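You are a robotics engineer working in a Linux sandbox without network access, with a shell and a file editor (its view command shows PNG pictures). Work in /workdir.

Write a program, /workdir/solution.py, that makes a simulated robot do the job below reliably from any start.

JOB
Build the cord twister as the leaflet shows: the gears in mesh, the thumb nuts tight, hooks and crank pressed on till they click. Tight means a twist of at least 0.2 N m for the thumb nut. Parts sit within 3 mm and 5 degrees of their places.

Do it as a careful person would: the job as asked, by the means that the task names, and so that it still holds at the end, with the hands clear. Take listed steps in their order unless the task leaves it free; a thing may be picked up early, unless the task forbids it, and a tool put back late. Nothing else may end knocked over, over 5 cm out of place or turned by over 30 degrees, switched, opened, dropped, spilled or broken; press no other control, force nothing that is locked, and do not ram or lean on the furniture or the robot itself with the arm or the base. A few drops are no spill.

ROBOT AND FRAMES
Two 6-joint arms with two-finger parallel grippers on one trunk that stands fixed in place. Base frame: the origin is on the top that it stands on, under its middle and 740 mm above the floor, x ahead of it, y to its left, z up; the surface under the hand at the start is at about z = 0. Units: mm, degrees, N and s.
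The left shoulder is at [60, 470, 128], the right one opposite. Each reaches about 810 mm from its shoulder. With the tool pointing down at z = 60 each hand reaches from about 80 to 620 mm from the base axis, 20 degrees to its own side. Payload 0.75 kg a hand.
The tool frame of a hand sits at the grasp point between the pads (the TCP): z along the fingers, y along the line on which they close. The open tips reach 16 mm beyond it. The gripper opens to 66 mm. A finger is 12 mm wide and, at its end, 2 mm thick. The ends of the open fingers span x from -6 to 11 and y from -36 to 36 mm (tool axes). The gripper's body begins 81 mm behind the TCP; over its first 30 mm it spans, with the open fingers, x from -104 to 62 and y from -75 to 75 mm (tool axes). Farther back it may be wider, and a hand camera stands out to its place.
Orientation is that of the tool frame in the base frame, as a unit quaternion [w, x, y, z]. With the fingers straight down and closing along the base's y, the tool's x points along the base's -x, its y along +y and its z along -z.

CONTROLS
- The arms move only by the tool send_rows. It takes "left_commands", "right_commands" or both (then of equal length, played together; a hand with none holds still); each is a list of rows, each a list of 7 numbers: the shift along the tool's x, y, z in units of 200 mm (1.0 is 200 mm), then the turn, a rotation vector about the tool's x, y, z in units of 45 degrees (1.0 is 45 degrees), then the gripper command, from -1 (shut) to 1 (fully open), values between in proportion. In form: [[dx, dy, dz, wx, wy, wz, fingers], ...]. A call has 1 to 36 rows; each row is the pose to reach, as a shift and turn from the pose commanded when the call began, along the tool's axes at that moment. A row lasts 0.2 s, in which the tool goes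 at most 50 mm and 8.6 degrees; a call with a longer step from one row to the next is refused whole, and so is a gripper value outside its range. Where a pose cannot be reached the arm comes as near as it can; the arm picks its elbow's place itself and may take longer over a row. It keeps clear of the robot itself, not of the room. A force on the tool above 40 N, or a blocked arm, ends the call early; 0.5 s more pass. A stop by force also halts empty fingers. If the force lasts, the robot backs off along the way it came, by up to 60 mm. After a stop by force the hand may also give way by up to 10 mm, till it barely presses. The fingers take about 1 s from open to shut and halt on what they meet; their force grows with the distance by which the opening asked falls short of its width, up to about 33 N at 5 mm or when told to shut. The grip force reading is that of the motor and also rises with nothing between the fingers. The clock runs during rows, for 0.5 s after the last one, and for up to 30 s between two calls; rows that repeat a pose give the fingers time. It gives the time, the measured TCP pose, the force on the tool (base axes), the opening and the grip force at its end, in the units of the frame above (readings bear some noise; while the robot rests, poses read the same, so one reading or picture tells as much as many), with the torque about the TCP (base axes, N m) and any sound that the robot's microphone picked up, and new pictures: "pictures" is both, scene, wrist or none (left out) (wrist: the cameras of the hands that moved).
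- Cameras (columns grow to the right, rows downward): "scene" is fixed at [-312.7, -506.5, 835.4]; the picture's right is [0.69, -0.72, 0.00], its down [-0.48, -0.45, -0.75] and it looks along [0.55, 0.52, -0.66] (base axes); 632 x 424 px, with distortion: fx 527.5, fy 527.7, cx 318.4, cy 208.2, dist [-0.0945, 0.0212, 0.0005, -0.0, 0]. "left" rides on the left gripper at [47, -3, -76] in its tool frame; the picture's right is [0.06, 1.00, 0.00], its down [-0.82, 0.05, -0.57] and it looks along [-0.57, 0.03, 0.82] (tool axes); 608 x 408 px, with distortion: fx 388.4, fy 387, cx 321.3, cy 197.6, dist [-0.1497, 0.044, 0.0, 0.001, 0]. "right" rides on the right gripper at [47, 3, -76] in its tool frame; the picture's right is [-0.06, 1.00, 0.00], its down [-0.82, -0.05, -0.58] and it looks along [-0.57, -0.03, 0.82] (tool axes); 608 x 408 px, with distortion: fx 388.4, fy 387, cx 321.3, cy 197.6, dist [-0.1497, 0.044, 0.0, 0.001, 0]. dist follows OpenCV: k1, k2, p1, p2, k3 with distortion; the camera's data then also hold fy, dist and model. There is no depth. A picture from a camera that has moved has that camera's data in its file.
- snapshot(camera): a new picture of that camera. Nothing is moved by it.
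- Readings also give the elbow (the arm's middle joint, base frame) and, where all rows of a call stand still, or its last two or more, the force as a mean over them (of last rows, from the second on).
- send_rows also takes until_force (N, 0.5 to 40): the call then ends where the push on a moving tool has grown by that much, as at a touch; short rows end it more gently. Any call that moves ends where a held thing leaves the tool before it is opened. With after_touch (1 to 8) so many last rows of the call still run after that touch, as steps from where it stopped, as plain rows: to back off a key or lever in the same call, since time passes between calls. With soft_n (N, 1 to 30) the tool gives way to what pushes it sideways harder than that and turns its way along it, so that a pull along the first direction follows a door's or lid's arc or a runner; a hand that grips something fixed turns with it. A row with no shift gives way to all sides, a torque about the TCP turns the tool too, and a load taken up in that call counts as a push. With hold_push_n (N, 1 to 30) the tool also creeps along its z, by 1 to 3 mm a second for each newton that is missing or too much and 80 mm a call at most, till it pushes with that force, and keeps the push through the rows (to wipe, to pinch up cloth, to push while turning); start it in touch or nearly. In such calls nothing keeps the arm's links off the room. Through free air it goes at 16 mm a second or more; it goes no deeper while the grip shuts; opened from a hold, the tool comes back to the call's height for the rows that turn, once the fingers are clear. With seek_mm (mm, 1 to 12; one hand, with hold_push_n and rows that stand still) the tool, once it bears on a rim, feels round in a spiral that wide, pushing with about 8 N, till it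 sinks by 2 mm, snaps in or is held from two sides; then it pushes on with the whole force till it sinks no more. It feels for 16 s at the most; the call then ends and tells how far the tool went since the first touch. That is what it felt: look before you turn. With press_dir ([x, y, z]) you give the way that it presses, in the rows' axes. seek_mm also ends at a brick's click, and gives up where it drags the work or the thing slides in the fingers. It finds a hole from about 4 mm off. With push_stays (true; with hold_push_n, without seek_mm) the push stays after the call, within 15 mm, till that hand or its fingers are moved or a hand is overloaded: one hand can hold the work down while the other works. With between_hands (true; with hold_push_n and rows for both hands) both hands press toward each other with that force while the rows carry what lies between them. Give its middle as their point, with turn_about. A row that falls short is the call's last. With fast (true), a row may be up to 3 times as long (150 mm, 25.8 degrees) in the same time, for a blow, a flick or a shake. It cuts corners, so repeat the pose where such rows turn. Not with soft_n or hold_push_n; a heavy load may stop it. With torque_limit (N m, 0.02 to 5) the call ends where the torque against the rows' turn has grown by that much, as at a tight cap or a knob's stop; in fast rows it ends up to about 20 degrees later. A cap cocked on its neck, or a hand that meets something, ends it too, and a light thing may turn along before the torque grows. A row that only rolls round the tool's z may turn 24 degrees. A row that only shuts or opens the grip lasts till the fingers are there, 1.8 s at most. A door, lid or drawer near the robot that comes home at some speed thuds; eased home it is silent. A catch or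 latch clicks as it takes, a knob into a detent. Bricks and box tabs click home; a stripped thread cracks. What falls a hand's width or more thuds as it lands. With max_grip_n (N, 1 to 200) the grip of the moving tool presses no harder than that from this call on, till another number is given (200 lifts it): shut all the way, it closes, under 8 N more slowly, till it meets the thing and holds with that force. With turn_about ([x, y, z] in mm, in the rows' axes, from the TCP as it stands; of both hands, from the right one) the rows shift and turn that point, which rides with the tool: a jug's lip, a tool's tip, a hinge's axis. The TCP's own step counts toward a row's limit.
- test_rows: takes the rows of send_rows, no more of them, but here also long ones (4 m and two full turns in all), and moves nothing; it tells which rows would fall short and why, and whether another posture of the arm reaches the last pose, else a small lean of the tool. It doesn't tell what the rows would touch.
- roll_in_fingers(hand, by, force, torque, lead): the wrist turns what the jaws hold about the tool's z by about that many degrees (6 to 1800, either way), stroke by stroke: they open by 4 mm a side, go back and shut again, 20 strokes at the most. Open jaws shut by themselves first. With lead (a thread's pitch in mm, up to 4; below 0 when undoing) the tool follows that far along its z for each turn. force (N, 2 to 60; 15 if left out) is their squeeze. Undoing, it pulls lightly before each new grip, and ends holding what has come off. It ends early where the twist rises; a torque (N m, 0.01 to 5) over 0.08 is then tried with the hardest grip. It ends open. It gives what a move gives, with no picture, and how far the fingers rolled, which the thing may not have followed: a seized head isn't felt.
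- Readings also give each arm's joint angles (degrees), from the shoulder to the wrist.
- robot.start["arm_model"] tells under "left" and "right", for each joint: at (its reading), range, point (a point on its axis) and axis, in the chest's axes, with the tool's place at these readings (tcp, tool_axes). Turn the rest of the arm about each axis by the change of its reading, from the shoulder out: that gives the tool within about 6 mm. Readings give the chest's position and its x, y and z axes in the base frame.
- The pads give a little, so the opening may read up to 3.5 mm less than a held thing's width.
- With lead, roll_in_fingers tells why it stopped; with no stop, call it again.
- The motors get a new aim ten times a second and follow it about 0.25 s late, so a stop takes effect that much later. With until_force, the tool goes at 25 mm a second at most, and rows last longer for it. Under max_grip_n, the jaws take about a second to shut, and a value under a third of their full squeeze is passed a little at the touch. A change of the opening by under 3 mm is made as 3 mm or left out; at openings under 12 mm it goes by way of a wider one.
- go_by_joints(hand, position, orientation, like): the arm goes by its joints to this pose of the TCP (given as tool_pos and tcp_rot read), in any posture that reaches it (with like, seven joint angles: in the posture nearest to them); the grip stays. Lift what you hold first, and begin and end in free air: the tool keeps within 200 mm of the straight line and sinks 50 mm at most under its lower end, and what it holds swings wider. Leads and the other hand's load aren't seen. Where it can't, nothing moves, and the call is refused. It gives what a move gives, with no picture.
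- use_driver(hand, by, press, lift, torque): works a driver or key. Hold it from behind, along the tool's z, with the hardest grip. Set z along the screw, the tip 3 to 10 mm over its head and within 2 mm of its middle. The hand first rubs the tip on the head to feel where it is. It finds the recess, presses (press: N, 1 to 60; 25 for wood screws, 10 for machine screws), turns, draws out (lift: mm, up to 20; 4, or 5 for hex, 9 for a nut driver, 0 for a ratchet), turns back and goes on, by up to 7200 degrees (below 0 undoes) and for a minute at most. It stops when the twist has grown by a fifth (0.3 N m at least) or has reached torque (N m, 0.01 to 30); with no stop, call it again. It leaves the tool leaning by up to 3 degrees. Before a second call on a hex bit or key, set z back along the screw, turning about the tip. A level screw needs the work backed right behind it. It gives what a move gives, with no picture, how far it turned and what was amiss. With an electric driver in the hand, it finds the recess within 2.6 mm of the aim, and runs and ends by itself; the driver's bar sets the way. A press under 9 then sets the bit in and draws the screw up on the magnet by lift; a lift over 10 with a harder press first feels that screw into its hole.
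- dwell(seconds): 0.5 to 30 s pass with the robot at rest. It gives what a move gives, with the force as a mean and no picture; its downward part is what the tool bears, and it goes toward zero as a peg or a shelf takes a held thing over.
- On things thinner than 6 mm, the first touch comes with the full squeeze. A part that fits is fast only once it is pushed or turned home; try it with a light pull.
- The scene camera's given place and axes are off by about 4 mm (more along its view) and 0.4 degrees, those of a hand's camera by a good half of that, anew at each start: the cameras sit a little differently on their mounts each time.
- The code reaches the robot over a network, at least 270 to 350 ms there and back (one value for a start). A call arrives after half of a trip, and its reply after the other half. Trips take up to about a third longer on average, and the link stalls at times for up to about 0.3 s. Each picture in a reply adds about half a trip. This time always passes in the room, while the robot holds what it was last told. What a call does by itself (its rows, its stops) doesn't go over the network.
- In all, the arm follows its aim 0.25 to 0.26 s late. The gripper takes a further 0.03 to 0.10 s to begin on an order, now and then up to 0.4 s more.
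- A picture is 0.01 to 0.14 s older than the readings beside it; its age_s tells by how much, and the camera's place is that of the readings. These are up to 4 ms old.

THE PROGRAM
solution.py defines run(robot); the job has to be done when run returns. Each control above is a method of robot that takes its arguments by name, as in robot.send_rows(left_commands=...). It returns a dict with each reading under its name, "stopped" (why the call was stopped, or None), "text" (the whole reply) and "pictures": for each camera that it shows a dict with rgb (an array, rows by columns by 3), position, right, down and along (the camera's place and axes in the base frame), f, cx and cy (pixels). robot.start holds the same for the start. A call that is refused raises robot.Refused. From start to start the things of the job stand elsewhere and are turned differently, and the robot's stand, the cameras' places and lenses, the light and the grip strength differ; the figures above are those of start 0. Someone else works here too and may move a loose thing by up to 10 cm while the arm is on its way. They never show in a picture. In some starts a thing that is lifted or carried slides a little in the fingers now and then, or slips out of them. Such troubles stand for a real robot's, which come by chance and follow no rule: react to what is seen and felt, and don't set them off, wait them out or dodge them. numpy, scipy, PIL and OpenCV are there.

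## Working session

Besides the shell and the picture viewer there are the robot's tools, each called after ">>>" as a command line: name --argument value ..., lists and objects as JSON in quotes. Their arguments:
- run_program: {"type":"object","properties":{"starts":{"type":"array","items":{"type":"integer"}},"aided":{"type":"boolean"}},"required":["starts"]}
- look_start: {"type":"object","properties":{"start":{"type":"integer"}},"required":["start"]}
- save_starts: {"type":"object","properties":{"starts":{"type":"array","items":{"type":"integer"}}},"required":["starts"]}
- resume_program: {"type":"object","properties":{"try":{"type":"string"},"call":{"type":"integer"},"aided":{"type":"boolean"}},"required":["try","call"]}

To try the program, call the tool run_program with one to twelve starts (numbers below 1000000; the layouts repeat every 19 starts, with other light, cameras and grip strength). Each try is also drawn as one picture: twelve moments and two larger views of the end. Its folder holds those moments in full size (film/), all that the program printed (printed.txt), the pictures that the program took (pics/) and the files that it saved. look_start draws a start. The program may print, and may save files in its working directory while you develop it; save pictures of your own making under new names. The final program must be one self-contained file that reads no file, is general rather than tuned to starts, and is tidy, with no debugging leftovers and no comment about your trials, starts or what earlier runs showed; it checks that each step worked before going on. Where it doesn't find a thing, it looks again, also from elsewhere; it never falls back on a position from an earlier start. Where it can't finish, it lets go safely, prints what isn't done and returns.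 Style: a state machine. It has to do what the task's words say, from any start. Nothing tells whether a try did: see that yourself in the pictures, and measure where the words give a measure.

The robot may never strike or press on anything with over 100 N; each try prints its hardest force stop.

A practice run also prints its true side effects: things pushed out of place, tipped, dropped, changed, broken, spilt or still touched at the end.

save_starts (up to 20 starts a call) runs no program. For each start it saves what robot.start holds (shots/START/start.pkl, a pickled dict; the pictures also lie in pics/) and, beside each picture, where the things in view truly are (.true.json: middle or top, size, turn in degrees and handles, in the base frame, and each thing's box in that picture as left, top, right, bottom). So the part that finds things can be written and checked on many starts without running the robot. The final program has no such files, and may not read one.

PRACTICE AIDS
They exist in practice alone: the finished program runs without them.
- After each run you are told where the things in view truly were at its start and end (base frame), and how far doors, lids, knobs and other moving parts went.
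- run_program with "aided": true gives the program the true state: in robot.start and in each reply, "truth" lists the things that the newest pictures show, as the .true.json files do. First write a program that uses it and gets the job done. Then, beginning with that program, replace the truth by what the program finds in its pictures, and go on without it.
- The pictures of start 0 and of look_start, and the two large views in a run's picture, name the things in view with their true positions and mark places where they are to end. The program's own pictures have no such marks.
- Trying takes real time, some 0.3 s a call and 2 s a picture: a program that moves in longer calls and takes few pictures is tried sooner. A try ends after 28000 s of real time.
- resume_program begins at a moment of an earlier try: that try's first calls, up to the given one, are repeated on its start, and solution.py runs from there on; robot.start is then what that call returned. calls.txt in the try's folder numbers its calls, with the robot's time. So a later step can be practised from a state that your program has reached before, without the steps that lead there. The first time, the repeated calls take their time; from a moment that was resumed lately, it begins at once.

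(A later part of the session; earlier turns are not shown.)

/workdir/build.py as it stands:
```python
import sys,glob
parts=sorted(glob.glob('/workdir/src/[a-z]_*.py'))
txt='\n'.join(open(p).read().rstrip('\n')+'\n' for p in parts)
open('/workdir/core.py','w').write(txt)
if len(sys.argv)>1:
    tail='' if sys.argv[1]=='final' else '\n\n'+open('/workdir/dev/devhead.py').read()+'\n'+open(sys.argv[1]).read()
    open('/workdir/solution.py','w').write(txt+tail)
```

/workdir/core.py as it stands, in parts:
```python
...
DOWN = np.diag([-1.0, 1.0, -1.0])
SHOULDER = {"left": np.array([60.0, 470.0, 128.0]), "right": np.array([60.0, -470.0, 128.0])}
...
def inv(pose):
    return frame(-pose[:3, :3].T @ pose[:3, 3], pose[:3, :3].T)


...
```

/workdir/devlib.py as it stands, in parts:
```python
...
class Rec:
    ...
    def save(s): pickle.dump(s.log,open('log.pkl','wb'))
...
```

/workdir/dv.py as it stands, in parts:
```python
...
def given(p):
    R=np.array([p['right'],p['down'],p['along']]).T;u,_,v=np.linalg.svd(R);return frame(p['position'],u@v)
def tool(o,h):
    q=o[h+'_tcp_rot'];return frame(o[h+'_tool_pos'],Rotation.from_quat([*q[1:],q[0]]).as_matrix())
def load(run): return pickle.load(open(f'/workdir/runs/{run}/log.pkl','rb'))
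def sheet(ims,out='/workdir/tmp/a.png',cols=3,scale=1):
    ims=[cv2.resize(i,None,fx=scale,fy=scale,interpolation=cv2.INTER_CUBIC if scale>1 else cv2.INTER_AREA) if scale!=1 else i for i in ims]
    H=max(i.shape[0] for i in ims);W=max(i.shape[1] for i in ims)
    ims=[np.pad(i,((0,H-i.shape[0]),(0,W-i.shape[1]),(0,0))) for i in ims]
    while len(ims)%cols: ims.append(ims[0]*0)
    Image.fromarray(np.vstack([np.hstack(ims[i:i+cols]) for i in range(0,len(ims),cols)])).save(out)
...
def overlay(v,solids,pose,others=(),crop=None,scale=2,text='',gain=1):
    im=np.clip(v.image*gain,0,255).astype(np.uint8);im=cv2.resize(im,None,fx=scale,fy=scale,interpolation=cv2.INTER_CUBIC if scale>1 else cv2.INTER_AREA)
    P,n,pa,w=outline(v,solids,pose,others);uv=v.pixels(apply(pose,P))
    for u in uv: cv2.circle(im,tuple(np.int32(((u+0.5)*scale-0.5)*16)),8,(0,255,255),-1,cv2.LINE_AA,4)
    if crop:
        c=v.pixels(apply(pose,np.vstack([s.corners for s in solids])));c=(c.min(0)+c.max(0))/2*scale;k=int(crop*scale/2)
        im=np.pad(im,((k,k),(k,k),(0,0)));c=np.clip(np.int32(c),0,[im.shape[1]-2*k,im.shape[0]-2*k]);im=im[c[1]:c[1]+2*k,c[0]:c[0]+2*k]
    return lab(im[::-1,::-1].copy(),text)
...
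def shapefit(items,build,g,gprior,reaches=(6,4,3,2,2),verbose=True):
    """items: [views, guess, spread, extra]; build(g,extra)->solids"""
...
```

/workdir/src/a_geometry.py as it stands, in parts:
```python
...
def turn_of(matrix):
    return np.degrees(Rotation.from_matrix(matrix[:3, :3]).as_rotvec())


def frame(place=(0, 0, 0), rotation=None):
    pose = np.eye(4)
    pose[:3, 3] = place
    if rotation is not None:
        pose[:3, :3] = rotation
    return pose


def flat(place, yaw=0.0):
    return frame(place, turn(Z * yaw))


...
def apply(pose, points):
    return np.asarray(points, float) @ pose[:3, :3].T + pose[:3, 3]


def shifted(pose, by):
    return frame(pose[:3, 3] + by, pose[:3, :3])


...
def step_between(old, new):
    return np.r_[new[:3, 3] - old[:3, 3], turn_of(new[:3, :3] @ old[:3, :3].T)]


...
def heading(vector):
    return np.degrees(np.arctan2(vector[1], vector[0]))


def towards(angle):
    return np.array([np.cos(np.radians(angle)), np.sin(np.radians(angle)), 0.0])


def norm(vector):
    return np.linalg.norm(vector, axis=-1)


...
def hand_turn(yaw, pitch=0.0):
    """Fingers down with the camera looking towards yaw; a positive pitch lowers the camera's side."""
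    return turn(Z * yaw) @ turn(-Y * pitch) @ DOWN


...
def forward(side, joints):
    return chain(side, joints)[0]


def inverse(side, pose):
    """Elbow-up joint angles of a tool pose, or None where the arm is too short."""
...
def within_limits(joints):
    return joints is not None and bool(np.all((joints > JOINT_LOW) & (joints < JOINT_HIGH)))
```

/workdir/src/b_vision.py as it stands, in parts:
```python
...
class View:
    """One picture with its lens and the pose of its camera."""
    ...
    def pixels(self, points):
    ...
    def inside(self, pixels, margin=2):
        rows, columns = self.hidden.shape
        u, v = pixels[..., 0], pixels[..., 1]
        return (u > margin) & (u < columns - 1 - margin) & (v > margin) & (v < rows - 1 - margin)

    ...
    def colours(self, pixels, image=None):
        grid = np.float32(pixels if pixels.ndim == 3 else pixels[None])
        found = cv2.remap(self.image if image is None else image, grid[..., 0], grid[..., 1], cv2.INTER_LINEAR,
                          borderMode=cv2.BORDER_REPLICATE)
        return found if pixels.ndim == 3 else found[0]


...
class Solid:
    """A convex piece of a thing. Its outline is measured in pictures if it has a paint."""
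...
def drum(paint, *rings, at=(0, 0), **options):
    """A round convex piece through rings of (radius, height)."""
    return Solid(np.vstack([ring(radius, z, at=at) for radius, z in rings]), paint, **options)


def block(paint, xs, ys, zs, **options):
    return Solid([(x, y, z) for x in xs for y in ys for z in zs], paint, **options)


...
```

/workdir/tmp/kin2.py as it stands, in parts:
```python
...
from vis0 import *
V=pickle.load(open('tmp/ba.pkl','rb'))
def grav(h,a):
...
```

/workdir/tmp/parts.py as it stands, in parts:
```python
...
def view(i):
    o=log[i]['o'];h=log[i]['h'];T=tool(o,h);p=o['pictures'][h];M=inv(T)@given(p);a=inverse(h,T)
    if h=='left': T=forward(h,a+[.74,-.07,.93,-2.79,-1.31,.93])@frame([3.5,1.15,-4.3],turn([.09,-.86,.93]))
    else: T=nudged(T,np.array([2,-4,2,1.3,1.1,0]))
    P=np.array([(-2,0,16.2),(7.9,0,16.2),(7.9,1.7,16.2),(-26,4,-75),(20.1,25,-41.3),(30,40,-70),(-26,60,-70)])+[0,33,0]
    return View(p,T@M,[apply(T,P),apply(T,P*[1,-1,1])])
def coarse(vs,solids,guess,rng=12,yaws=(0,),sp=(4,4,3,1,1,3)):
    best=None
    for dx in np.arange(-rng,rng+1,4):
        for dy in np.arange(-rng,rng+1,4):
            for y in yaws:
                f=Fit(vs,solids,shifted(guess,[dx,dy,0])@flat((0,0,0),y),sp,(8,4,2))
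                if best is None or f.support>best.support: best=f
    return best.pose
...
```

View /workdir/tmp/a.png

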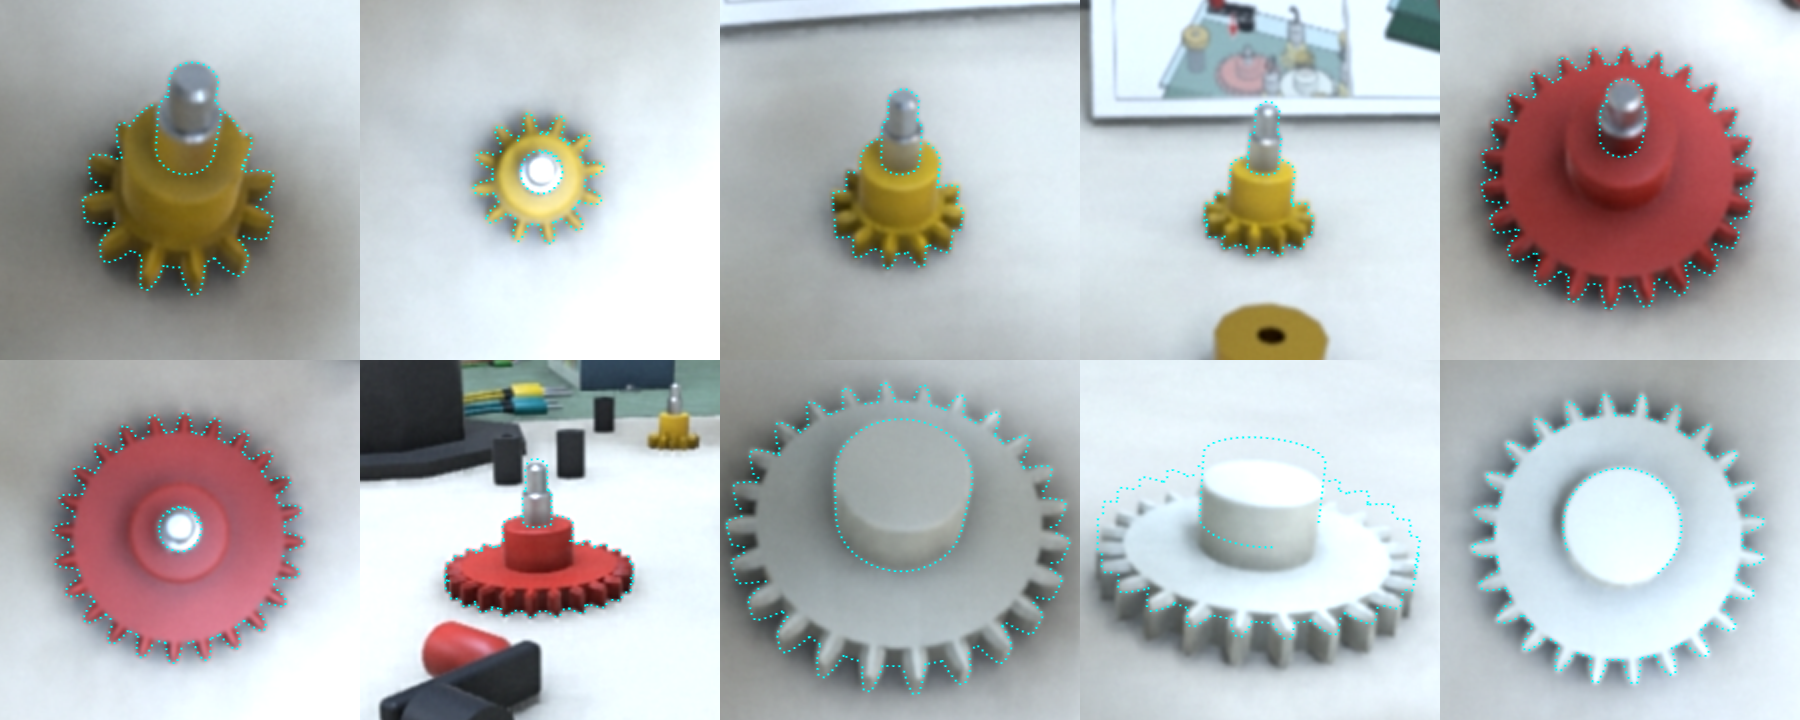

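```bash
cd /workdir; cat > tmp/parts2.py <<'E'
import sys; sys.path.insert(0,'/workdir')
from tmp.parts import *
ims=[]
def run(name,build,g,gp,specs,yaws=(0,),crop=180,sp=[5,5,4,1,1,5],rng=8):
    items=[]
    for i,T in specs:
        v=view(i);items.append([[v],coarse([v],build(g,0),T,rng,yaws),sp,0,(6,4,3,2)])
    print(name);g,f=shapefit(items,build,g,gp,(5,4,3,3,2,2))
    for it,x in zip(items,f): print('   ',x.pose[:3,3],x.pose[:3,0],x.pose[:3,2]);ims.append(overlay(it[0][0],build(g,0),x.pose,crop=crop,scale=360/crop,gain=1.3))
def lying(c,d,zc,xdir=None):
    a=towards(d);x=np.cross(a,Z) if xdir is None else xdir*np.cross(a,Z);R=np.c_[x,np.cross(a,x),a];return frame(np.array(c,float)-a*zc,R)
run('nut',lambda g,_:[drum('yellow',(g[0],0),(g[0],g[1]))],[13,13],[.01,2],[(34,flat((360,341,0))),(37,flat((360,341,0)))])
hook=lambda g,_:[drum('steel',(8,0),(8,g[0]),(g[1],g[2]))]
run('hook',hook,[16,5,19],[2,2,2],[(i,lying((295,-59,8),192,21)) for i in (87,90,93)],sp=[4,4,4,3,3,3])
def crank(g,_):
    hh,x0,x1,w,ah,hx,hr,top,c=g
    return [drum('black',(9,0),(9,hh)),block('black',(x0,x1),(-w,w),(hh,ah)),drum('red',(hr-c,ah),(hr,ah+c),(hr,top-c),(hr-c,top),at=(hx,0))]
def cr(d,s):
    T=lying((124,82,9),d,23,s);return T@frame((-14,0,0))
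run('crank',crank,[16,-9,37,7,22,30,7,46,2],[3]*9,[(i,cr(134,-1)) for i in (49,52,58,96)],sp=[4,4,4,3,3,3])
def cover(g,_):
    kx,kr,t=g
    return [block('glass',(-95,95),(-66,66),(0,t),hides=False),drum('black',(kr,t),(kr,24),(kr-1,25),at=(kx,0))]
run('cover',cover,[30,10,5],[5,2,2],[(i,flat((150,-105,0),-5)) for i in (102,105,108)],crop=360)
sheet(ims,cols=4,scale=1)
# cover holes
for i,T in [(102,None)]:
    v=view(i);f=Fit([v],cover([30,10,4],0),coarse([v],cover([30,10,4],0),flat((150,-105,0),-5),8),[5,5,4,1,1,5],(6,4,3,2))
    gx,gy=np.meshgrid(np.arange(-100,100,.2),np.arange(70,-70,-.2));im=v.colours(v.pixels(apply(f.pose,np.stack([gx,gy,0*gx+4],-1)))).astype(np.uint8)
    im[:,::50]=im[:,::50]//2;im[::50]=im[::50]//2
    Image.fromarray(im).save('tmp/b.png')
E
time python3 tmp/parts2.py
```

```text
nut
[13.   10.53] +- [0.01 0.42] med 0.18 support [0.94 1.  ]
    [356.28 340.83  -1.27] [1.   0.01 0.  ] [-0. -0.  1.]
    [358.49 340.11  -4.63] [ 1.    0.01 -0.01] [ 0.01 -0.    1.  ]
hook
[15.25  5.13 18.27] +- [0.34 0.42 0.36] med 0.15 support [0.88 0.4  0.74]
    [315.7  -57.01   4.52] [-0.2   0.98 -0.01] [-0.98 -0.2  -0.02]
    [311.95 -55.4   11.24] [-0.25  0.97  0.  ] [-0.97 -0.25  0.  ]
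    [315.42 -60.2    4.46] [-0.21  0.98  0.  ] [-0.98 -0.21 -0.  ]
crank
[16.16 -8.73 36.65  6.93 22.2  30.    7.   46.    2.  ] +- [0.68 0.19 0.58 0.28 0.56 3.   3.   3.   3.  ] med 0.24 support [0.28 0.34 0.27 0.19]
    [150.44  81.2    5.32] [-0.72 -0.7   0.  ] [-0.7   0.72 -0.  ]
    [151.23  77.64   7.71] [-0.73 -0.69  0.01] [-0.69  0.73 -0.01]
    [147.45  81.6    4.23] [-0.71 -0.71 -0.03] [-0.71  0.71  0.01]
    [151.54  71.17   7.46] [-0.72 -0.69  0.02] [-0.69  0.72  0.  ]
cover
[32.02  9.8   4.89] +- [0.15 0.1  0.3 ] med 0.07 support [1.   0.99 0.99]
    [ 151.41 -107.3    -1.35] [ 1.   -0.09  0.01] [-0.01 -0.01  1.  ]
    [ 151.1  -106.97   -1.32] [ 1.   -0.09  0.01] [-0.01 -0.01  1.  ]
    [ 148.39 -105.52   -0.79] [ 1.   -0.09 -0.  ] [ 0. -0.  1.]
real	0m4.287s
user	0m4.307s
sys	0m0.164s
```

View /workdir/tmp/a.png

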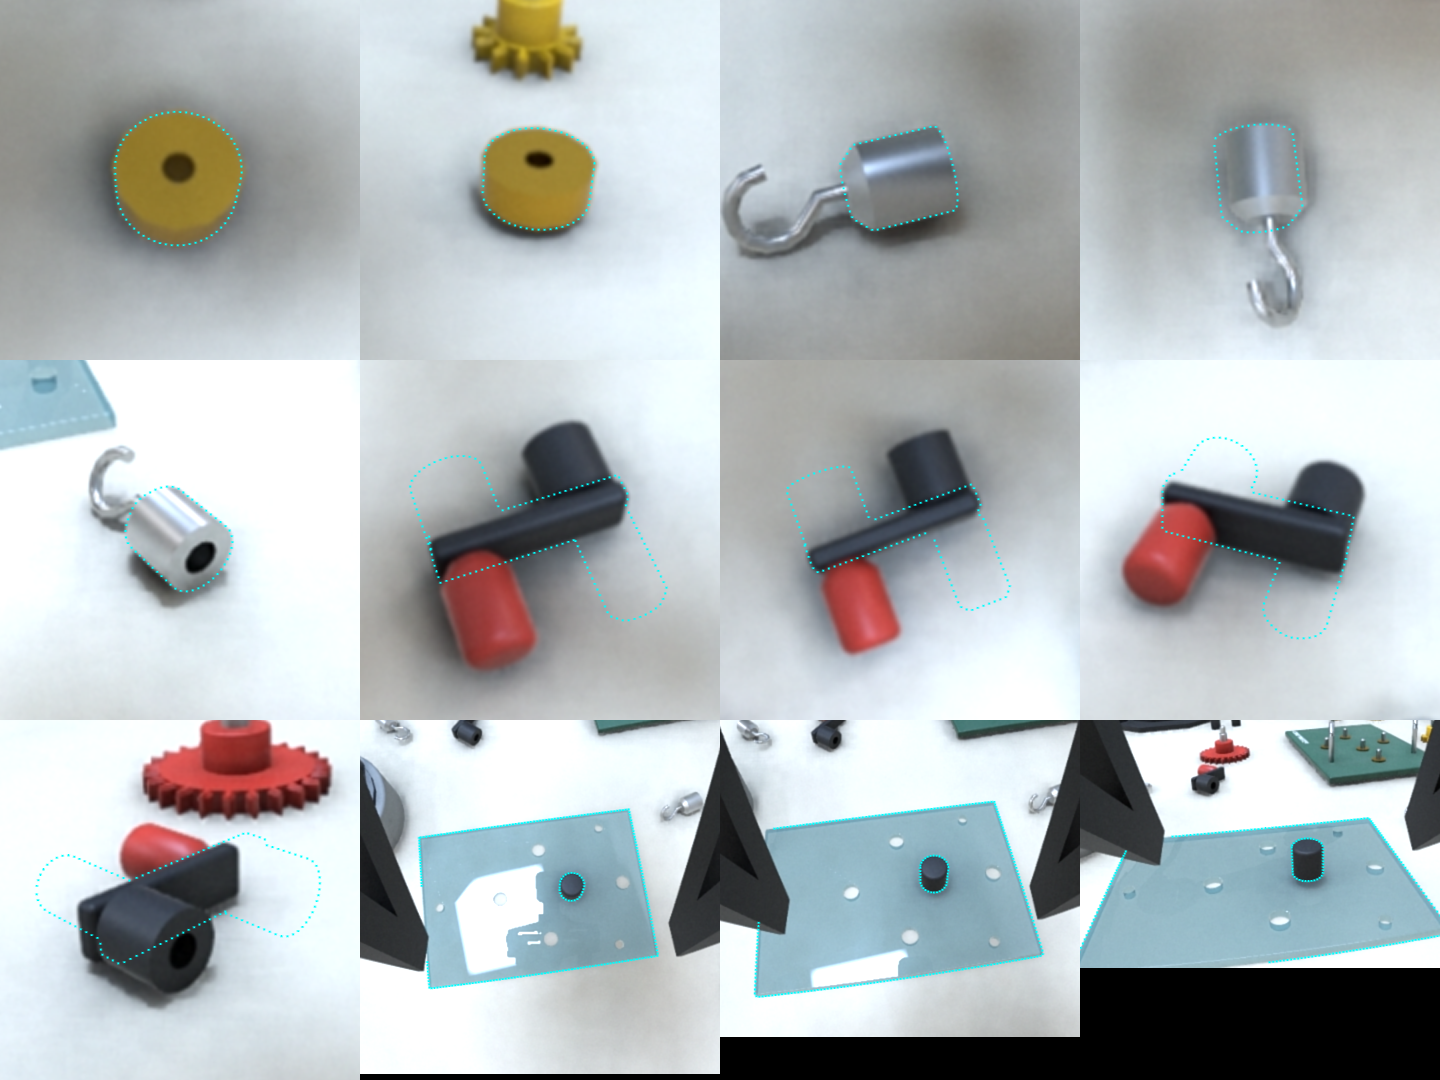

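View /workdir/tmp/b.png

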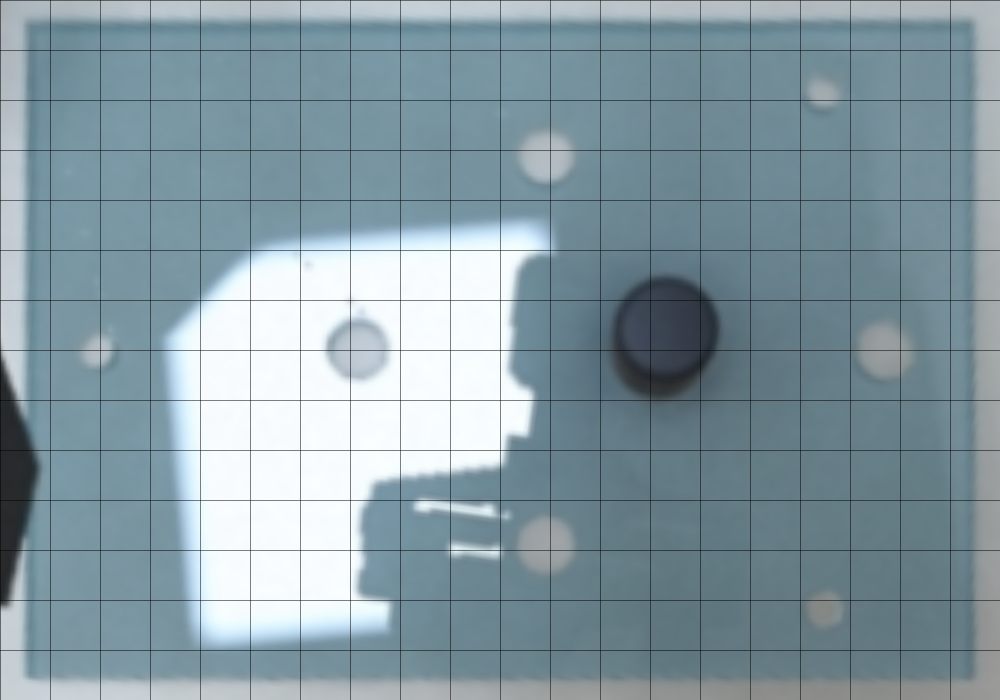

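```bash
cd /workdir; cat > tmp/parts3.py <<'E'
import sys; sys.path.insert(0,'/workdir')
src=open('/workdir/tmp/parts2.py').read()
exec(src[:src.index("run('nut'")]);exec(src[src.index("def crank"):src.index("run('crank'")])
run('crank',crank,[16,-9,37,7,22,30,7,46,2],[3]*9,[(i,cr(134,1)) for i in (49,52,58,96)],sp=[4,4,4,3,3,3])
V=pickle.load(open('tmp/ba.pkl','rb'))
def base(g,_):
    mx,ds,hx,hy,b,z0,rw,zw,rp,zp,p1,p2,p3,rq,zq=g;dc=60.3;zt=10
    pins=[(mx,0),(mx-dc,0),(mx+ds,0),(mx-ds/2,ds*.866),(mx-ds/2,-ds*.866)]
    S=[Solid([(sx*(hx-i),sy*(hy-i),z) for sx in(-1,1) for sy in(-1,1) for i,z in ((0,z0),(0,zt-b),(b,zt))],'green')]
    for p in pins: S+=[drum('yellow',(rw,zt),(rw,zw),at=p),drum('steel',(rp,zw),(rp,zp-1),(rp-1,zp),at=p)]
    for p in [(p1,0),(p2,p3),(p2,-p3)]: S+=[drum(None,(rq,zt),(rq,42),at=p),drum('steel',(rq,42),(rq,zq-1),(rq-1,zq),at=p)]
    return S
g0=[25.2,45.2,104.5,69.5,1,2,7.9,11.5,3,21,-87.3,58,51.7,3,57.5]
items=[]
logs={s:load(f'004_start{s}') for s in (0,19)}
P=np.array([(-2,0,16.2),(7.9,0,16.2),(7.9,1.7,16.2),(-26,4,-75),(20.1,25,-41.3),(30,40,-70),(-26,60,-70)])+[0,33,0]
def mk(o,h,C):
    p=o['pictures'][h];T=C@inv(inv(tool(o,h))@given(p));return View(p,C,[apply(T@frame((1,0,3)),P+[0,-2,0]),apply(T@frame((1,0,3)),P*[1,-1,1]+[0,2,0])])
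B=flat((315,140,0),-90)
for v in V:
    if v['st']==0 and (v['i']<12 or v['h']=='right'):
        items.append([[mk(logs[v['st']][v['i']]['o'],v['h'],frame(v['c'],v['R']))],B,[8,8,8,2,2,2],0,(6,4,3,2)])
for i in (61,64):
    v=view(i);items.append([[v],coarse([v],base(g0,0),B,8),[8,8,8,2,2,2],0,(6,4,3,2)])
g,f=shapefit(items,base,g0,[2]*15,(3,3,2,2,2,2))
sheet(ims,'tmp/b.png',cols=4,scale=.8)
sheet([overlay(items[k][0][0],base(g,0),f[k].pose,scale=1.5,gain=1.3) for k in (-1,-2)],cols=2)
E
time python3 tmp/parts3.py
```

```text
crank
[17.78 -8.59 37.33  6.46 22.76 29.83  7.83 46.76  2.1 ] +- [0.27 0.18 0.32 0.14 0.26 0.3  0.08 0.43 0.3 ] med 0.14 support [0.91 0.97 0.98 0.78]
    [130.46  60.73   4.83] [ 0.72  0.69 -0.03] [-0.69  0.72 -0.  ]
    [131.21  57.39   4.84] [ 0.72  0.69 -0.02] [-0.69  0.72 -0.  ]
    [128.87  60.16   2.27] [ 0.74  0.68 -0.03] [-0.68  0.74 -0.02]
    [127.05  56.6    4.09] [ 0.71  0.71 -0.03] [-0.71  0.71  0.02]
[ 24.96  45.32 104.68  69.72   1.41   2.88   8.04  11.93   2.76  22.14 -87.73  57.68  51.91   2.96  56.11] +- [0.05 0.05 0.09 0.06 0.16 0.2  0.03 0.12 0.03 0.18 0.14 0.1  0.07 0.03 0.17] med 0.13 support [0.9  0.93 0.92 0.89 0.83 0.89 0.88 0.87 0.92 0.91 0.83 0.89 0.89 0.89 0.96 0.86 0.95 0.88 0.95 0.9  0.83 0.88]
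real	0m13.582s
user	0m13.194s
sys	0m0.403s
```

View /workdir/tmp/a.png

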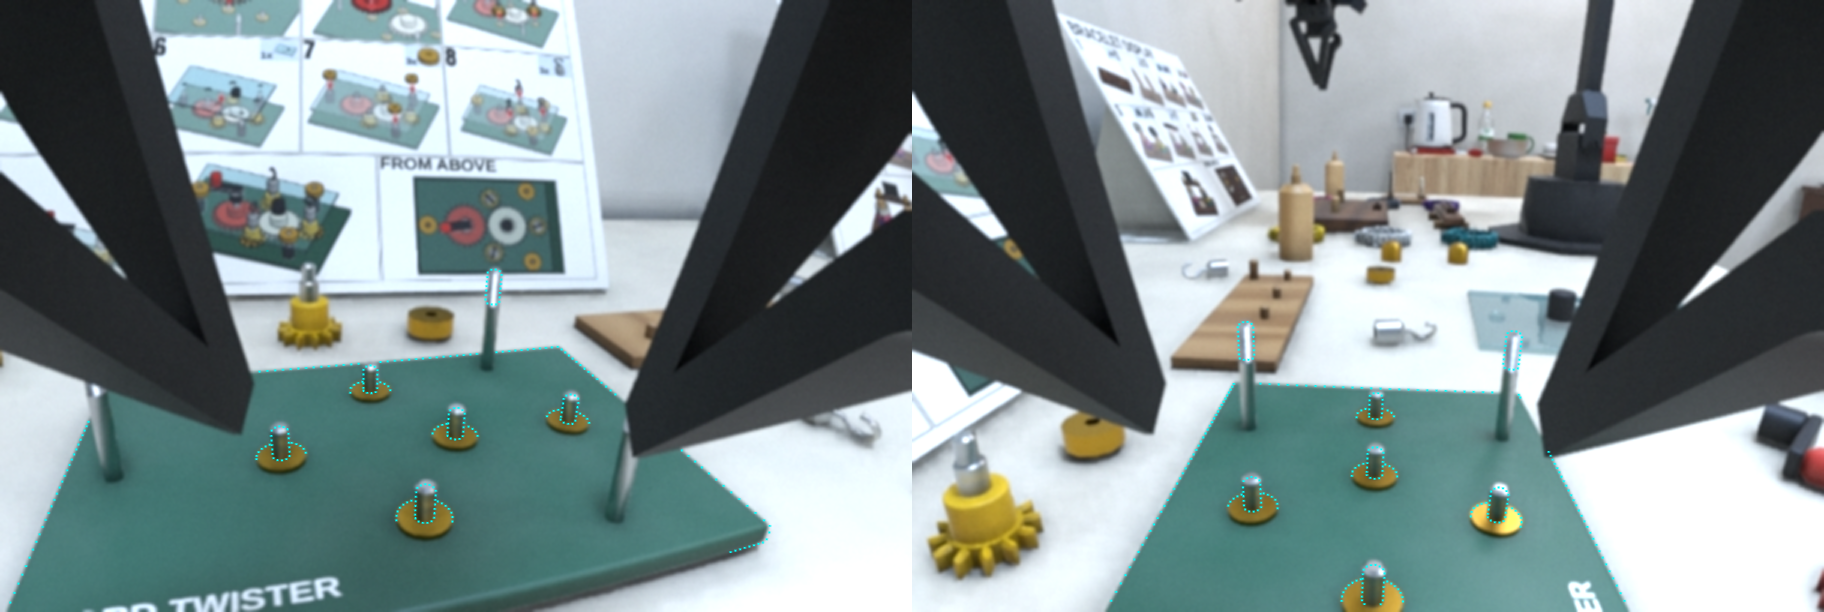

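```bash
cd /workdir; cat > src/c_shapes.py <<'E'

# ---------------------------------------------------------------------------
# Shapes of the kit and of the hand. A part's origin is the middle of its bore's mouth, z runs up the bore.
# ---------------------------------------------------------------------------

PLATE_TOP, WASHER_TOP, PIN_TOP, POST_TOP = 11.0, 13.0, 23.0, 57.3
COVER_FOOT, COVER_TOP, SHAFT_SHOULDER, SHAFT_TOP = 36.0, 41.0, 45.0, 55.0
MIDDLE_PIN, CRANK_PIN = np.array([25.0, 0.0]), np.array([-35.3, 0.0])
SMALL_PINS = [MIDDLE_PIN + 45.3 * towards(angle)[:2] for angle in (0, 120, -120)]
POSTS = [np.array([-87.7, 0.0]), np.array([57.7, 51.9]), np.array([57.7, -51.9])]
PAD_X, TIP_Z = 2.8, 16.2


def gear(paint, teeth, root, tip, hub, shaft):
    middle = (root + tip) / 2
    tooth = [(radius, side * width, z) for radius, width in ((root - 0.5, 1.8), (middle, 1.6), (tip, 0.7))
             for side in (-1, 1) for z in (0.2, 6.4)] + [(root - 0.5, 0, 7.8), (tip - 0.6, 0, 7.6)]
    solids = [Solid(apply(flat((0, 0, 0), k * 360 / teeth), tooth), paint) for k in range(teeth)]
    solids.append(drum(paint, (root, 0.2), (root, 7.6)))
    solids.append(drum("steel" if paint == "white" else paint, (hub, 8), (hub, 21), (hub - 0.8, 21.8)))
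    if shaft:
        solids.append(drum("steel", (4.7, 22), (4.7, 31.5), weight=0.4))
        solids.append(drum("steel", (3.5, 32), (3.5, 40.3), (2.2, 42)))
    return solids


def bore(paint, radius, at, low, high):
    """A hole through a thing: its outline is measured from the inside."""
    return drum(paint, (radius, (low + high) / 2), at=at, hides=False)


SHAPES = {
    "middle gear": gear("white", 24, 27.1, 32.0, 11.9, False),
    "crank gear": gear("red", 24, 27.1, 32.0, 11.9, True),
    "small gear": gear("yellow", 12, 12.0, 17.0, 9.9, True),
    "sleeve": [drum("black", (8, 0.2), (8, 24.8))],
    "nut": [drum("yellow", (12.8, 2.2), (12.8, 13))],
    "hook": [drum("steel", (8, 0), (8, 15.3), (5.1, 18.3))],
    "crank": [drum("black", (9, 0), (9, 17.2)), block("black", (-8.6, 37.3), (-6.5, 6.5), (17.2, 22.2)),
              drum("red", (5.7, 22.2), (7.8, 24.3), (7.8, 44), (5.7, 46.1), at=(29.9, 0))],
    "cover": [block("glass", (-127, 63), (-66, 66), (0, 5), hides=False), drum("black", (9.9, 5), (9.9, 24), (9, 25))],
}
PLATE = Solid([(x * (104.7 - inset), y * (69.7 - inset), z) for x in (-1, 1) for y in (-1, 1)
               for inset, z in ((0, 3.9), (0, PLATE_TOP - 1.4), (1.4, PLATE_TOP))], "green")
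BASE = [PLATE]
for pin in [MIDDLE_PIN, CRANK_PIN, *SMALL_PINS]:
    BASE.append(drum("yellow", (8, PLATE_TOP), (8, WASHER_TOP), at=pin))
    BASE.append(drum("steel", (2.8, WASHER_TOP), (2.8, PIN_TOP - 1), (1.8, PIN_TOP), at=pin, weight=0.3))
for post in POSTS:
    BASE.append(drum(None, (3, PLATE_TOP), (3, 43), at=post))
    BASE.append(drum("steel", (3, 43), (3, POST_TOP - 1.2), (2, POST_TOP - 0.2), at=post, weight=0.5))

FINGER = np.array([(-1.9, 0, TIP_Z), (8.1, 0, TIP_Z), (8.1, 1.75, TIP_Z), (-16, 2.35, -41.3), (20.1, 25, -41.3),
                   (-16, 25, -41.3)])
FINGER_SHADOW = np.array([(-2.6, -0.6, TIP_Z + 0.5), (8.8, -0.6, TIP_Z + 0.5), (8.8, 2.6, TIP_Z + 0.5),
                          (-24, 2.6, -70), (21.5, 26, -41.3), (24, 34, -55), (-24, 70, -70), (4, 70, -25)])


def pair(points, gap):
    """The same points on both fingers, in the tool frame."""
    one = points + (0, gap / 2, 0)
    return [one, one * (1, -1, 1)]

E
cat > dev/devhead.py <<'E'
import pickle as _pickle


class Rec:
    def __init__(s, r):
        s.r = r; s.start = r.start; s.log = [dict(name='start', args={}, o=r.start)]; s.Refused = r.Refused

    def __getattr__(s, n):
        def f(**k):
            o = getattr(s.r, n)(**k); s.log.append(dict(name=n, args=k, o=o)); return o
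        return f

    def note(s, **k):
        s.log[-1].update(k)

    def save(s):
        _pickle.dump(s.log, open('log.pkl', 'wb'))
E
cat > dev/exp1.py <<'E'
def tool(o,h):
    q=o[h+'_tcp_rot'];return frame(o[h+'_tool_pos'],Rotation.from_quat([*q[1:],q[0]]).as_matrix())
class A0:
    def __init__(s,robot,h):
        s.r=robot;s.h=h;s.aim=frame(tool(robot.start,h)[:3,3]+[0,0,4],DOWN)
    def go(s,T,tag=None,pic=False):
        a0=inverse(s.h,s.aim);a1=inverse(s.h,T)
        if not within_limits(a1): print('skip',tag,T[:3,3].round(),a1);return
        n=int(max(1,np.ceil(norm(T[:3,3]-s.aim[:3,3])/35),np.ceil(abs(a1-a0)[[0,3,4,5]].sum()/7)))
        P=[frame(s.aim[:3,3]*(1-t)+T[:3,3]*t,forward(s.h,a0+(a1-a0)*t)[:3,:3]) for t in np.arange(1,n+1)/n];P[-1]=T;P.append(T)
        while P:
            c,P=P[:36],P[36:];rel=[inv(s.aim)@x for x in c]
            if max(norm(turn_of(r)) for r in rel)>170:
                k=next(i for i,r in enumerate(rel) if norm(turn_of(r))>170);P=c[k:]+P;c=c[:k];rel=rel[:k]
            o=s.r.send_rows(**{s.h+'_commands':[[*map(float,r[:3,3]/200),*map(float,turn_of(r)/45),1.] for r in rel]},**({'pictures':'wrist'} if pic and not P else {}))
            s.aim=c[-1];s.r.note(h=s.h,aim=s.aim,tag=tag if not P else None)
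            if o['stopped']: print('stopped',tag,o['stopped']);s.aim=tool(o,s.h);return
        e=step_between(s.aim,tool(o,s.h))
        if norm(e[:3])>22: print('far',tag,T[:3,3].round(),e.round(1),o['text'][:200])
def aimat(target,dist,yaw,elev):
    R=hand_turn(yaw,elev-35);return frame(np.array(target,float)-R@[-0.57,0,0.82]*dist-R@[47,0,-76],R)
def run(robot):
    robot=Rec(robot);L=A0(robot,'left');R=A0(robot,'right')
    truth={}
    def collect():
        for e in robot.log:
            for t in e['o'].get('truth',[]):
                k=(t['name'],round(t['centre'][0]/8),round(t['centre'][1]/8));truth[k]=t
    V=lambda x,y,yaw,z=190:frame((x,y,z),hand_turn(yaw))
    R.go(V(280,-400,0,210))
    for x,y,yaw in [(300,560,0),(300,380,0),(300,200,0),(300,40,0),(330,60,-170),(330,200,-170),(330,380,-170),(420,500,-90),(200,350,-90),(400,230,-90),(410,380,90),(230,300,90),(340,560,170)]: L.go(V(x,y,yaw),'survey',True)
    collect();B=np.array([t for t in truth.values() if t['name']=='twister base'][0]['centre'])*[1,1,0]+[0,0,10]
    for d,y,e in [(260,-40,30),(200,-50,35),(260,-10,10),(260,40,30),(250,90,20),(300,0,45),(400,-50,45),(450,-85,50),(450,-110,45),(300,-90,40),(260,-120,10),(260,-170,25),(240,-50,60),(240,-110,65)]:
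        T=aimat(B,d,y,e)
        if T[2,3]>95: L.go(T,'base',True)
    L.go(V(300,300,0))
    for h,A in (('left',L),('right',R)):
        if h=='right':
            L.go(V(250,450,0))
            for x,y,yaw in [(300,-230,0),(300,-60,0),(330,-60,170),(330,-230,170),(170,-280,90),(440,-280,90)]: R.go(V(x,y,yaw),'survey',True)
            for d,y,e in [(300,70,40),(330,70,50),(400,60,45),(450,90,50),(450,40,45),(380,30,40),(280,70,55),(380,110,50)]: R.go(aimat(B,d,y,e),'base',True)
        collect()
        for t in sorted(truth.values(),key=lambda t:t['centre'][1]):
            c=np.array(t['centre']);r=c-SHOULDER[h]
            if t['name'] not in ('middle gear','crank gear','small gear','spacer sleeve','thumb nut','cord hook','hand crank','cover plate'): continue
            if (c[1]>30)!=(h=='left') or norm(r[:2])<190 or norm(c[:2])<150: continue
            yaw=heading(r)
            if c[0]>420: yaw=-90 if h=='left' else 90
            z=140 if t['name']=='cover plate' else 100
            A.go(frame((*(c[:2]-towards(yaw)[:2]*50),z),hand_turn(yaw)),('part',t['name'],c),True)
        A.go(shifted(A.aim,[0,0,80]))
    robot.save()
E
python3 build.py dev/exp1.py
```

```text
(no output)
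```

>>> run_program --starts '[3,10,14,18,9]' --aided true

```text
start 3: the program ran to its end; ended at 206 s after 59 calls; force stops 0; side effects: none; picture: runs/006_start3/film.png
truly, at the start (base frame, mm): twister base middle [272.0, 140.0, 29.0], turned -85.0 degrees; middle gear middle [222.0, 508.0, 11.0], turned -104.0 degrees; crank gear middle [211.0, 410.0, 21.0], turned 64.0 degrees; small gear middle [461.0, 243.0, 21.0], turned 106.0 degrees; spacer sleeve middle [454.0, 6.0, 13.0], turned -75.0 degrees; small gear middle [409.0, 539.0, 21.0], turned -161.0 degrees; spacer sleeve middle [282.0, 404.0, 13.0], turned -16.0 degrees; small gear middle [449.0, 306.0, 21.0], turned 15.0 degrees; spacer sleeve middle [396.0, 320.0, 13.0], turned 67.0 degrees; cover plate middle [194.0, -160.0, 13.0], turned 61.0 degrees; thumb nut middle [286.0, 354.0, 7.0], turned -171.0 degrees; cord hook middle [410.0, -144.0, 6.0], turned 2.0 degrees; thumb nut middle [387.0, 255.0, 7.0], turned 79.0 degrees; cord hook middle [428.0, 66.0, 8.0], turned -159.0 degrees; cord hook middle [452.0, 149.0, 8.0], turned 34.0 degrees; hand crank middle [490.0, -182.0, 9.0], turned -104.0 degrees
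truly, at the end (base frame, mm): twister base middle [272.0, 140.0, 29.0], turned -85.0 degrees; middle gear middle [222.0, 508.0, 11.0], turned -104.0 degrees; crank gear middle [211.0, 410.0, 21.0], turned 64.0 degrees; small gear middle [461.0, 243.0, 21.0], turned 106.0 degrees; spacer sleeve middle [454.0, 6.0, 13.0], turned -75.0 degrees; small gear middle [409.0, 539.0, 21.0], turned -161.0 degrees; spacer sleeve middle [282.0, 404.0, 13.0], turned -16.0 degrees; small gear middle [449.0, 306.0, 21.0], turned 15.0 degrees; spacer sleeve middle [396.0, 320.0, 13.0], turned 67.0 degrees; cover plate middle [194.0, -160.0, 13.0], turned 61.0 degrees; thumb nut middle [286.0, 354.0, 7.0], turned -171.0 degrees; thumb nut middle [387.0, 255.0, 7.0], turned 79.0 degrees; cord hook middle [428.0, 66.0, 8.0], turned -159.0 degrees; thumb nut middle [122.0, 27.0, 7.0], turned -167.0 degrees; cord hook middle [452.0, 149.0, 8.0], turned 34.0 degrees; peg board middle [371.0, -137.0, 13.0], turned -93.0 degrees
skip None [454. -44. 180.] None

start 10: the program ran to its end; ended at 217 s after 60 calls; force stops 0; side effects: none; picture: runs/006_start10/film.png
truly, at the start (base frame, mm): twister base middle [301.0, 72.0, 29.0], turned 4.0 degrees; middle gear middle [345.0, 357.0, 11.0], turned 22.0 degrees; crank gear middle [243.0, 295.0, 21.0], turned -1.0 degrees; spacer sleeve middle [463.0, -20.0, 13.0], turned -26.0 degrees; small gear middle [420.0, 264.0, 21.0], turned -14.0 degrees; spacer sleeve middle [476.0, 112.0, 13.0], turned -126.0 degrees; small gear middle [440.0, 343.0, 21.0], turned -159.0 degrees; spacer sleeve middle [404.0, 198.0, 13.0], turned -150.0 degrees; cover plate middle [234.0, -157.0, 13.0], turned -96.0 degrees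; thumb nut middle [355.0, 249.0, 7.0], turned 34.0 degrees; cord hook middle [121.0, -25.0, 8.0], turned 174.0 degrees; thumb nut middle [108.0, 191.0, 7.0], turned 69.0 degrees; cord hook middle [351.0, -219.0, 8.0], turned 166.0 degrees; thumb nut middle [54.0, 76.0, 7.0], turned -170.0 degrees; cord hook middle [523.0, -254.0, 8.0], turned 85.0 degrees; hand crank middle [476.0, -192.0, 9.0], turned -29.0 degrees
truly, at the end (base frame, mm): twister base middle [301.0, 72.0, 29.0], turned 4.0 degrees; middle gear middle [345.0, 357.0, 11.0], turned 22.0 degrees; crank gear middle [243.0, 295.0, 21.0], turned -1.0 degrees; small gear middle [173.0, 241.0, 21.0], turned -161.0 degrees; spacer sleeve middle [463.0, -20.0, 13.0], turned -26.0 degrees; small gear middle [420.0, 264.0, 21.0], turned -14.0 degrees; spacer sleeve middle [476.0, 112.0, 13.0], turned -126.0 degrees; small gear middle [440.0, 343.0, 21.0], turned -159.0 degrees; spacer sleeve middle [404.0, 198.0, 13.0], turned -150.0 degrees; cover plate middle [234.0, -157.0, 13.0], turned -96.0 degrees; thumb nut middle [355.0, 249.0, 7.0], turned 34.0 degrees; cord hook middle [121.0, -25.0, 8.0], turned 174.0 degrees; thumb nut middle [108.0, 191.0, 7.0], turned 69.0 degrees; cord hook middle [351.0, -219.0, 8.0], turned 166.0 degrees; thumb nut middle [54.0, 76.0, 7.0], turned -170.0 degrees; cord hook middle [523.0, -254.0, 8.0], turned 85.0 degrees
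skip None [463. -70. 180.] None

start 14: the program ran to its end; ended at 209 s after 60 calls; force stops 0; side effects: none; picture: runs/006_start14/film.png
truly, at the start (base frame, mm): twister base middle [360.0, 130.0, 29.0], turned 163.0 degrees; middle gear middle [202.0, 496.0, 11.0], turned -113.0 degrees; crank gear middle [418.0, 508.0, 21.0], turned 39.0 degrees; small gear middle [358.0, 290.0, 21.0], turned 133.0 degrees; spacer sleeve middle [69.0, 219.0, 13.0], turned -9.0 degrees; small gear middle [417.0, 378.0, 21.0], turned 135.0 degrees; spacer sleeve middle [429.0, 318.0, 13.0], turned 134.0 degrees; small gear middle [314.0, 486.0, 21.0], turned -137.0 degrees; spacer sleeve middle [365.0, 356.0, 13.0], turned 162.0 degrees; cover plate middle [220.0, -187.0, 13.0], turned -12.0 degrees; thumb nut middle [174.0, 113.0, 7.0], turned 180.0 degrees; cord hook middle [424.0, 289.0, 8.0], turned 92.0 degrees; thumb nut middle [238.0, -3.0, 7.0], turned 119.0 degrees; cord hook middle [105.0, 24.0, 8.0], turned -32.0 degrees; thumb nut middle [297.0, -66.0, 7.0], turned 48.0 degrees; cord hook middle [438.0, -85.0, 8.0], turned 75.0 degrees
truly, at the end (base frame, mm): twister base middle [360.0, 130.0, 29.0], turned 163.0 degrees; middle gear middle [202.0, 496.0, 11.0], turned -113.0 degrees; crank gear middle [418.0, 508.0, 21.0], turned 39.0 degrees; small gear middle [358.0, 290.0, 21.0], turned 133.0 degrees; spacer sleeve middle [69.0, 219.0, 13.0], turned -9.0 degrees; small gear middle [417.0, 378.0, 21.0], turned 135.0 degrees; spacer sleeve middle [429.0, 318.0, 13.0], turned 134.0 degrees; small gear middle [296.0, 542.0, 21.0], turned -141.0 degrees; spacer sleeve middle [365.0, 356.0, 13.0], turned 162.0 degrees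; cover plate middle [220.0, -187.0, 13.0], turned -12.0 degrees; thumb nut middle [174.0, 113.0, 7.0], turned 180.0 degrees; cord hook middle [424.0, 289.0, 8.0], turned 92.0 degrees; thumb nut middle [238.0, -3.0, 7.0], turned 119.0 degrees; cord hook middle [105.0, 24.0, 8.0], turned -32.0 degrees; thumb nut middle [297.0, -66.0, 7.0], turned 48.0 degrees; cord hook middle [438.0, -85.0, 8.0], turned 75.0 degrees

start 18: the program ran to its end; ended at 222 s after 59 calls; force stops 0; side effects: none; picture: runs/006_start18/film.png
truly, at the start (base frame, mm): twister base middle [354.0, 216.0, 29.0], turned -178.0 degrees; middle gear middle [359.0, 379.0, 11.0], turned -6.0 degrees; crank gear middle [301.0, 612.0, 21.0], turned -71.0 degrees; small gear middle [138.0, 68.0, 21.0], turned -161.0 degrees; spacer sleeve middle [129.0, 210.0, 13.0], turned -33.0 degrees; small gear middle [455.0, 632.0, 21.0], turned -78.0 degrees; spacer sleeve middle [309.0, 474.0, 13.0], turned 42.0 degrees; small gear middle [432.0, 337.0, 21.0], turned 73.0 degrees; spacer sleeve middle [444.0, 464.0, 13.0], turned -151.0 degrees; cover plate middle [265.0, -12.0, 13.0], turned 89.0 degrees; thumb nut middle [510.0, 523.0, 7.0], turned -28.0 degrees; cord hook middle [303.0, 379.0, 8.0], turned 9.0 degrees; thumb nut middle [208.0, 399.0, 7.0], turned 83.0 degrees; cord hook middle [447.0, 44.0, 8.0], turned -167.0 degrees; thumb nut middle [54.0, 151.0, 7.0], turned 96.0 degrees; cord hook middle [488.0, -106.0, 8.0], turned -82.0 degrees
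truly, at the end (base frame, mm): twister base middle [354.0, 216.0, 29.0], turned -178.0 degrees; middle gear middle [359.0, 379.0, 11.0], turned -6.0 degrees; crank gear middle [301.0, 612.0, 21.0], turned -71.0 degrees; small gear middle [138.0, 68.0, 21.0], turned -161.0 degrees; spacer sleeve middle [129.0, 210.0, 13.0], turned -33.0 degrees; small gear middle [455.0, 632.0, 21.0], turned -78.0 degrees; spacer sleeve middle [309.0, 474.0, 13.0], turned 42.0 degrees; small gear middle [432.0, 337.0, 21.0], turned 73.0 degrees; spacer sleeve middle [444.0, 464.0, 13.0], turned -151.0 degrees; cover plate middle [265.0, -12.0, 13.0], turned 89.0 degrees; thumb nut middle [510.0, 523.0, 7.0], turned -28.0 degrees; cord hook middle [303.0, 379.0, 8.0], turned 9.0 degrees; thumb nut middle [208.0, 399.0, 7.0], turned 83.0 degrees; cord hook middle [447.0, 44.0, 8.0], turned -167.0 degrees; thumb nut middle [54.0, 151.0, 7.0], turned 96.0 degrees; cord hook middle [488.0, -106.0, 8.0], turned -82.0 degrees
skip base [307.  86. 169.] None
skip base [190. 121. 230.] None
skip base [431.   5. 194.] None

start 9: the program ran to its end; ended at 205 s after 60 calls; force stops 0; side effects: none; picture: runs/006_start9/film.png
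truly, at the start (base frame, mm): twister base middle [297.0, 154.0, 29.0], turned -94.0 degrees; middle gear middle [434.0, 238.0, 11.0], turned 160.0 degrees; crank gear middle [77.0, 273.0, 21.0], turned -20.0 degrees; small gear middle [252.0, 378.0, 21.0], turned 152.0 degrees; spacer sleeve middle [326.0, 510.0, 13.0], turned 5.0 degrees; small gear middle [229.0, 456.0, 21.0], turned 10.0 degrees; spacer sleeve middle [336.0, 432.0, 13.0], turned 150.0 degrees; small gear middle [158.0, 279.0, 21.0], turned -170.0 degrees; spacer sleeve middle [291.0, 443.0, 13.0], turned 126.0 degrees; cover plate middle [261.0, -126.0, 13.0], turned -89.0 degrees; thumb nut middle [363.0, 351.0, 7.0], turned 88.0 degrees; cord hook middle [428.0, -192.0, 8.0], turned -127.0 degrees; thumb nut middle [102.0, -15.0, 7.0], turned -64.0 degrees; cord hook middle [421.0, -54.0, 16.0], turned -69.0 degrees; thumb nut middle [175.0, 81.0, 7.0], turned -57.0 degrees; cord hook middle [124.0, 116.0, 8.0], turned 24.0 degrees
truly, at the end (base frame, mm): twister base middle [297.0, 154.0, 29.0], turned -94.0 degrees; middle gear middle [434.0, 238.0, 11.0], turned 160.0 degrees; crank gear middle [77.0, 273.0, 21.0], turned -20.0 degrees; small gear middle [252.0, 378.0, 21.0], turned 152.0 degrees; spacer sleeve middle [326.0, 510.0, 13.0], turned 5.0 degrees; small gear middle [229.0, 456.0, 21.0], turned 10.0 degrees; spacer sleeve middle [336.0, 432.0, 13.0], turned 150.0 degrees; small gear middle [158.0, 279.0, 21.0], turned -170.0 degrees; spacer sleeve middle [291.0, 443.0, 13.0], turned 126.0 degrees; cover plate middle [261.0, -126.0, 13.0], turned -89.0 degrees; thumb nut middle [363.0, 351.0, 7.0], turned 88.0 degrees; thumb nut middle [102.0, -15.0, 7.0], turned -64.0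 degrees; cord hook middle [421.0, -54.0, 16.0], turned -69.0 degrees; thumb nut middle [175.0, 81.0, 7.0], turned -57.0 degrees; cord hook middle [124.0, 116.0, 8.0], turned 24.0 degrees; hand crank middle [517.0, -250.0, 9.0], turned 131.0 degrees
```

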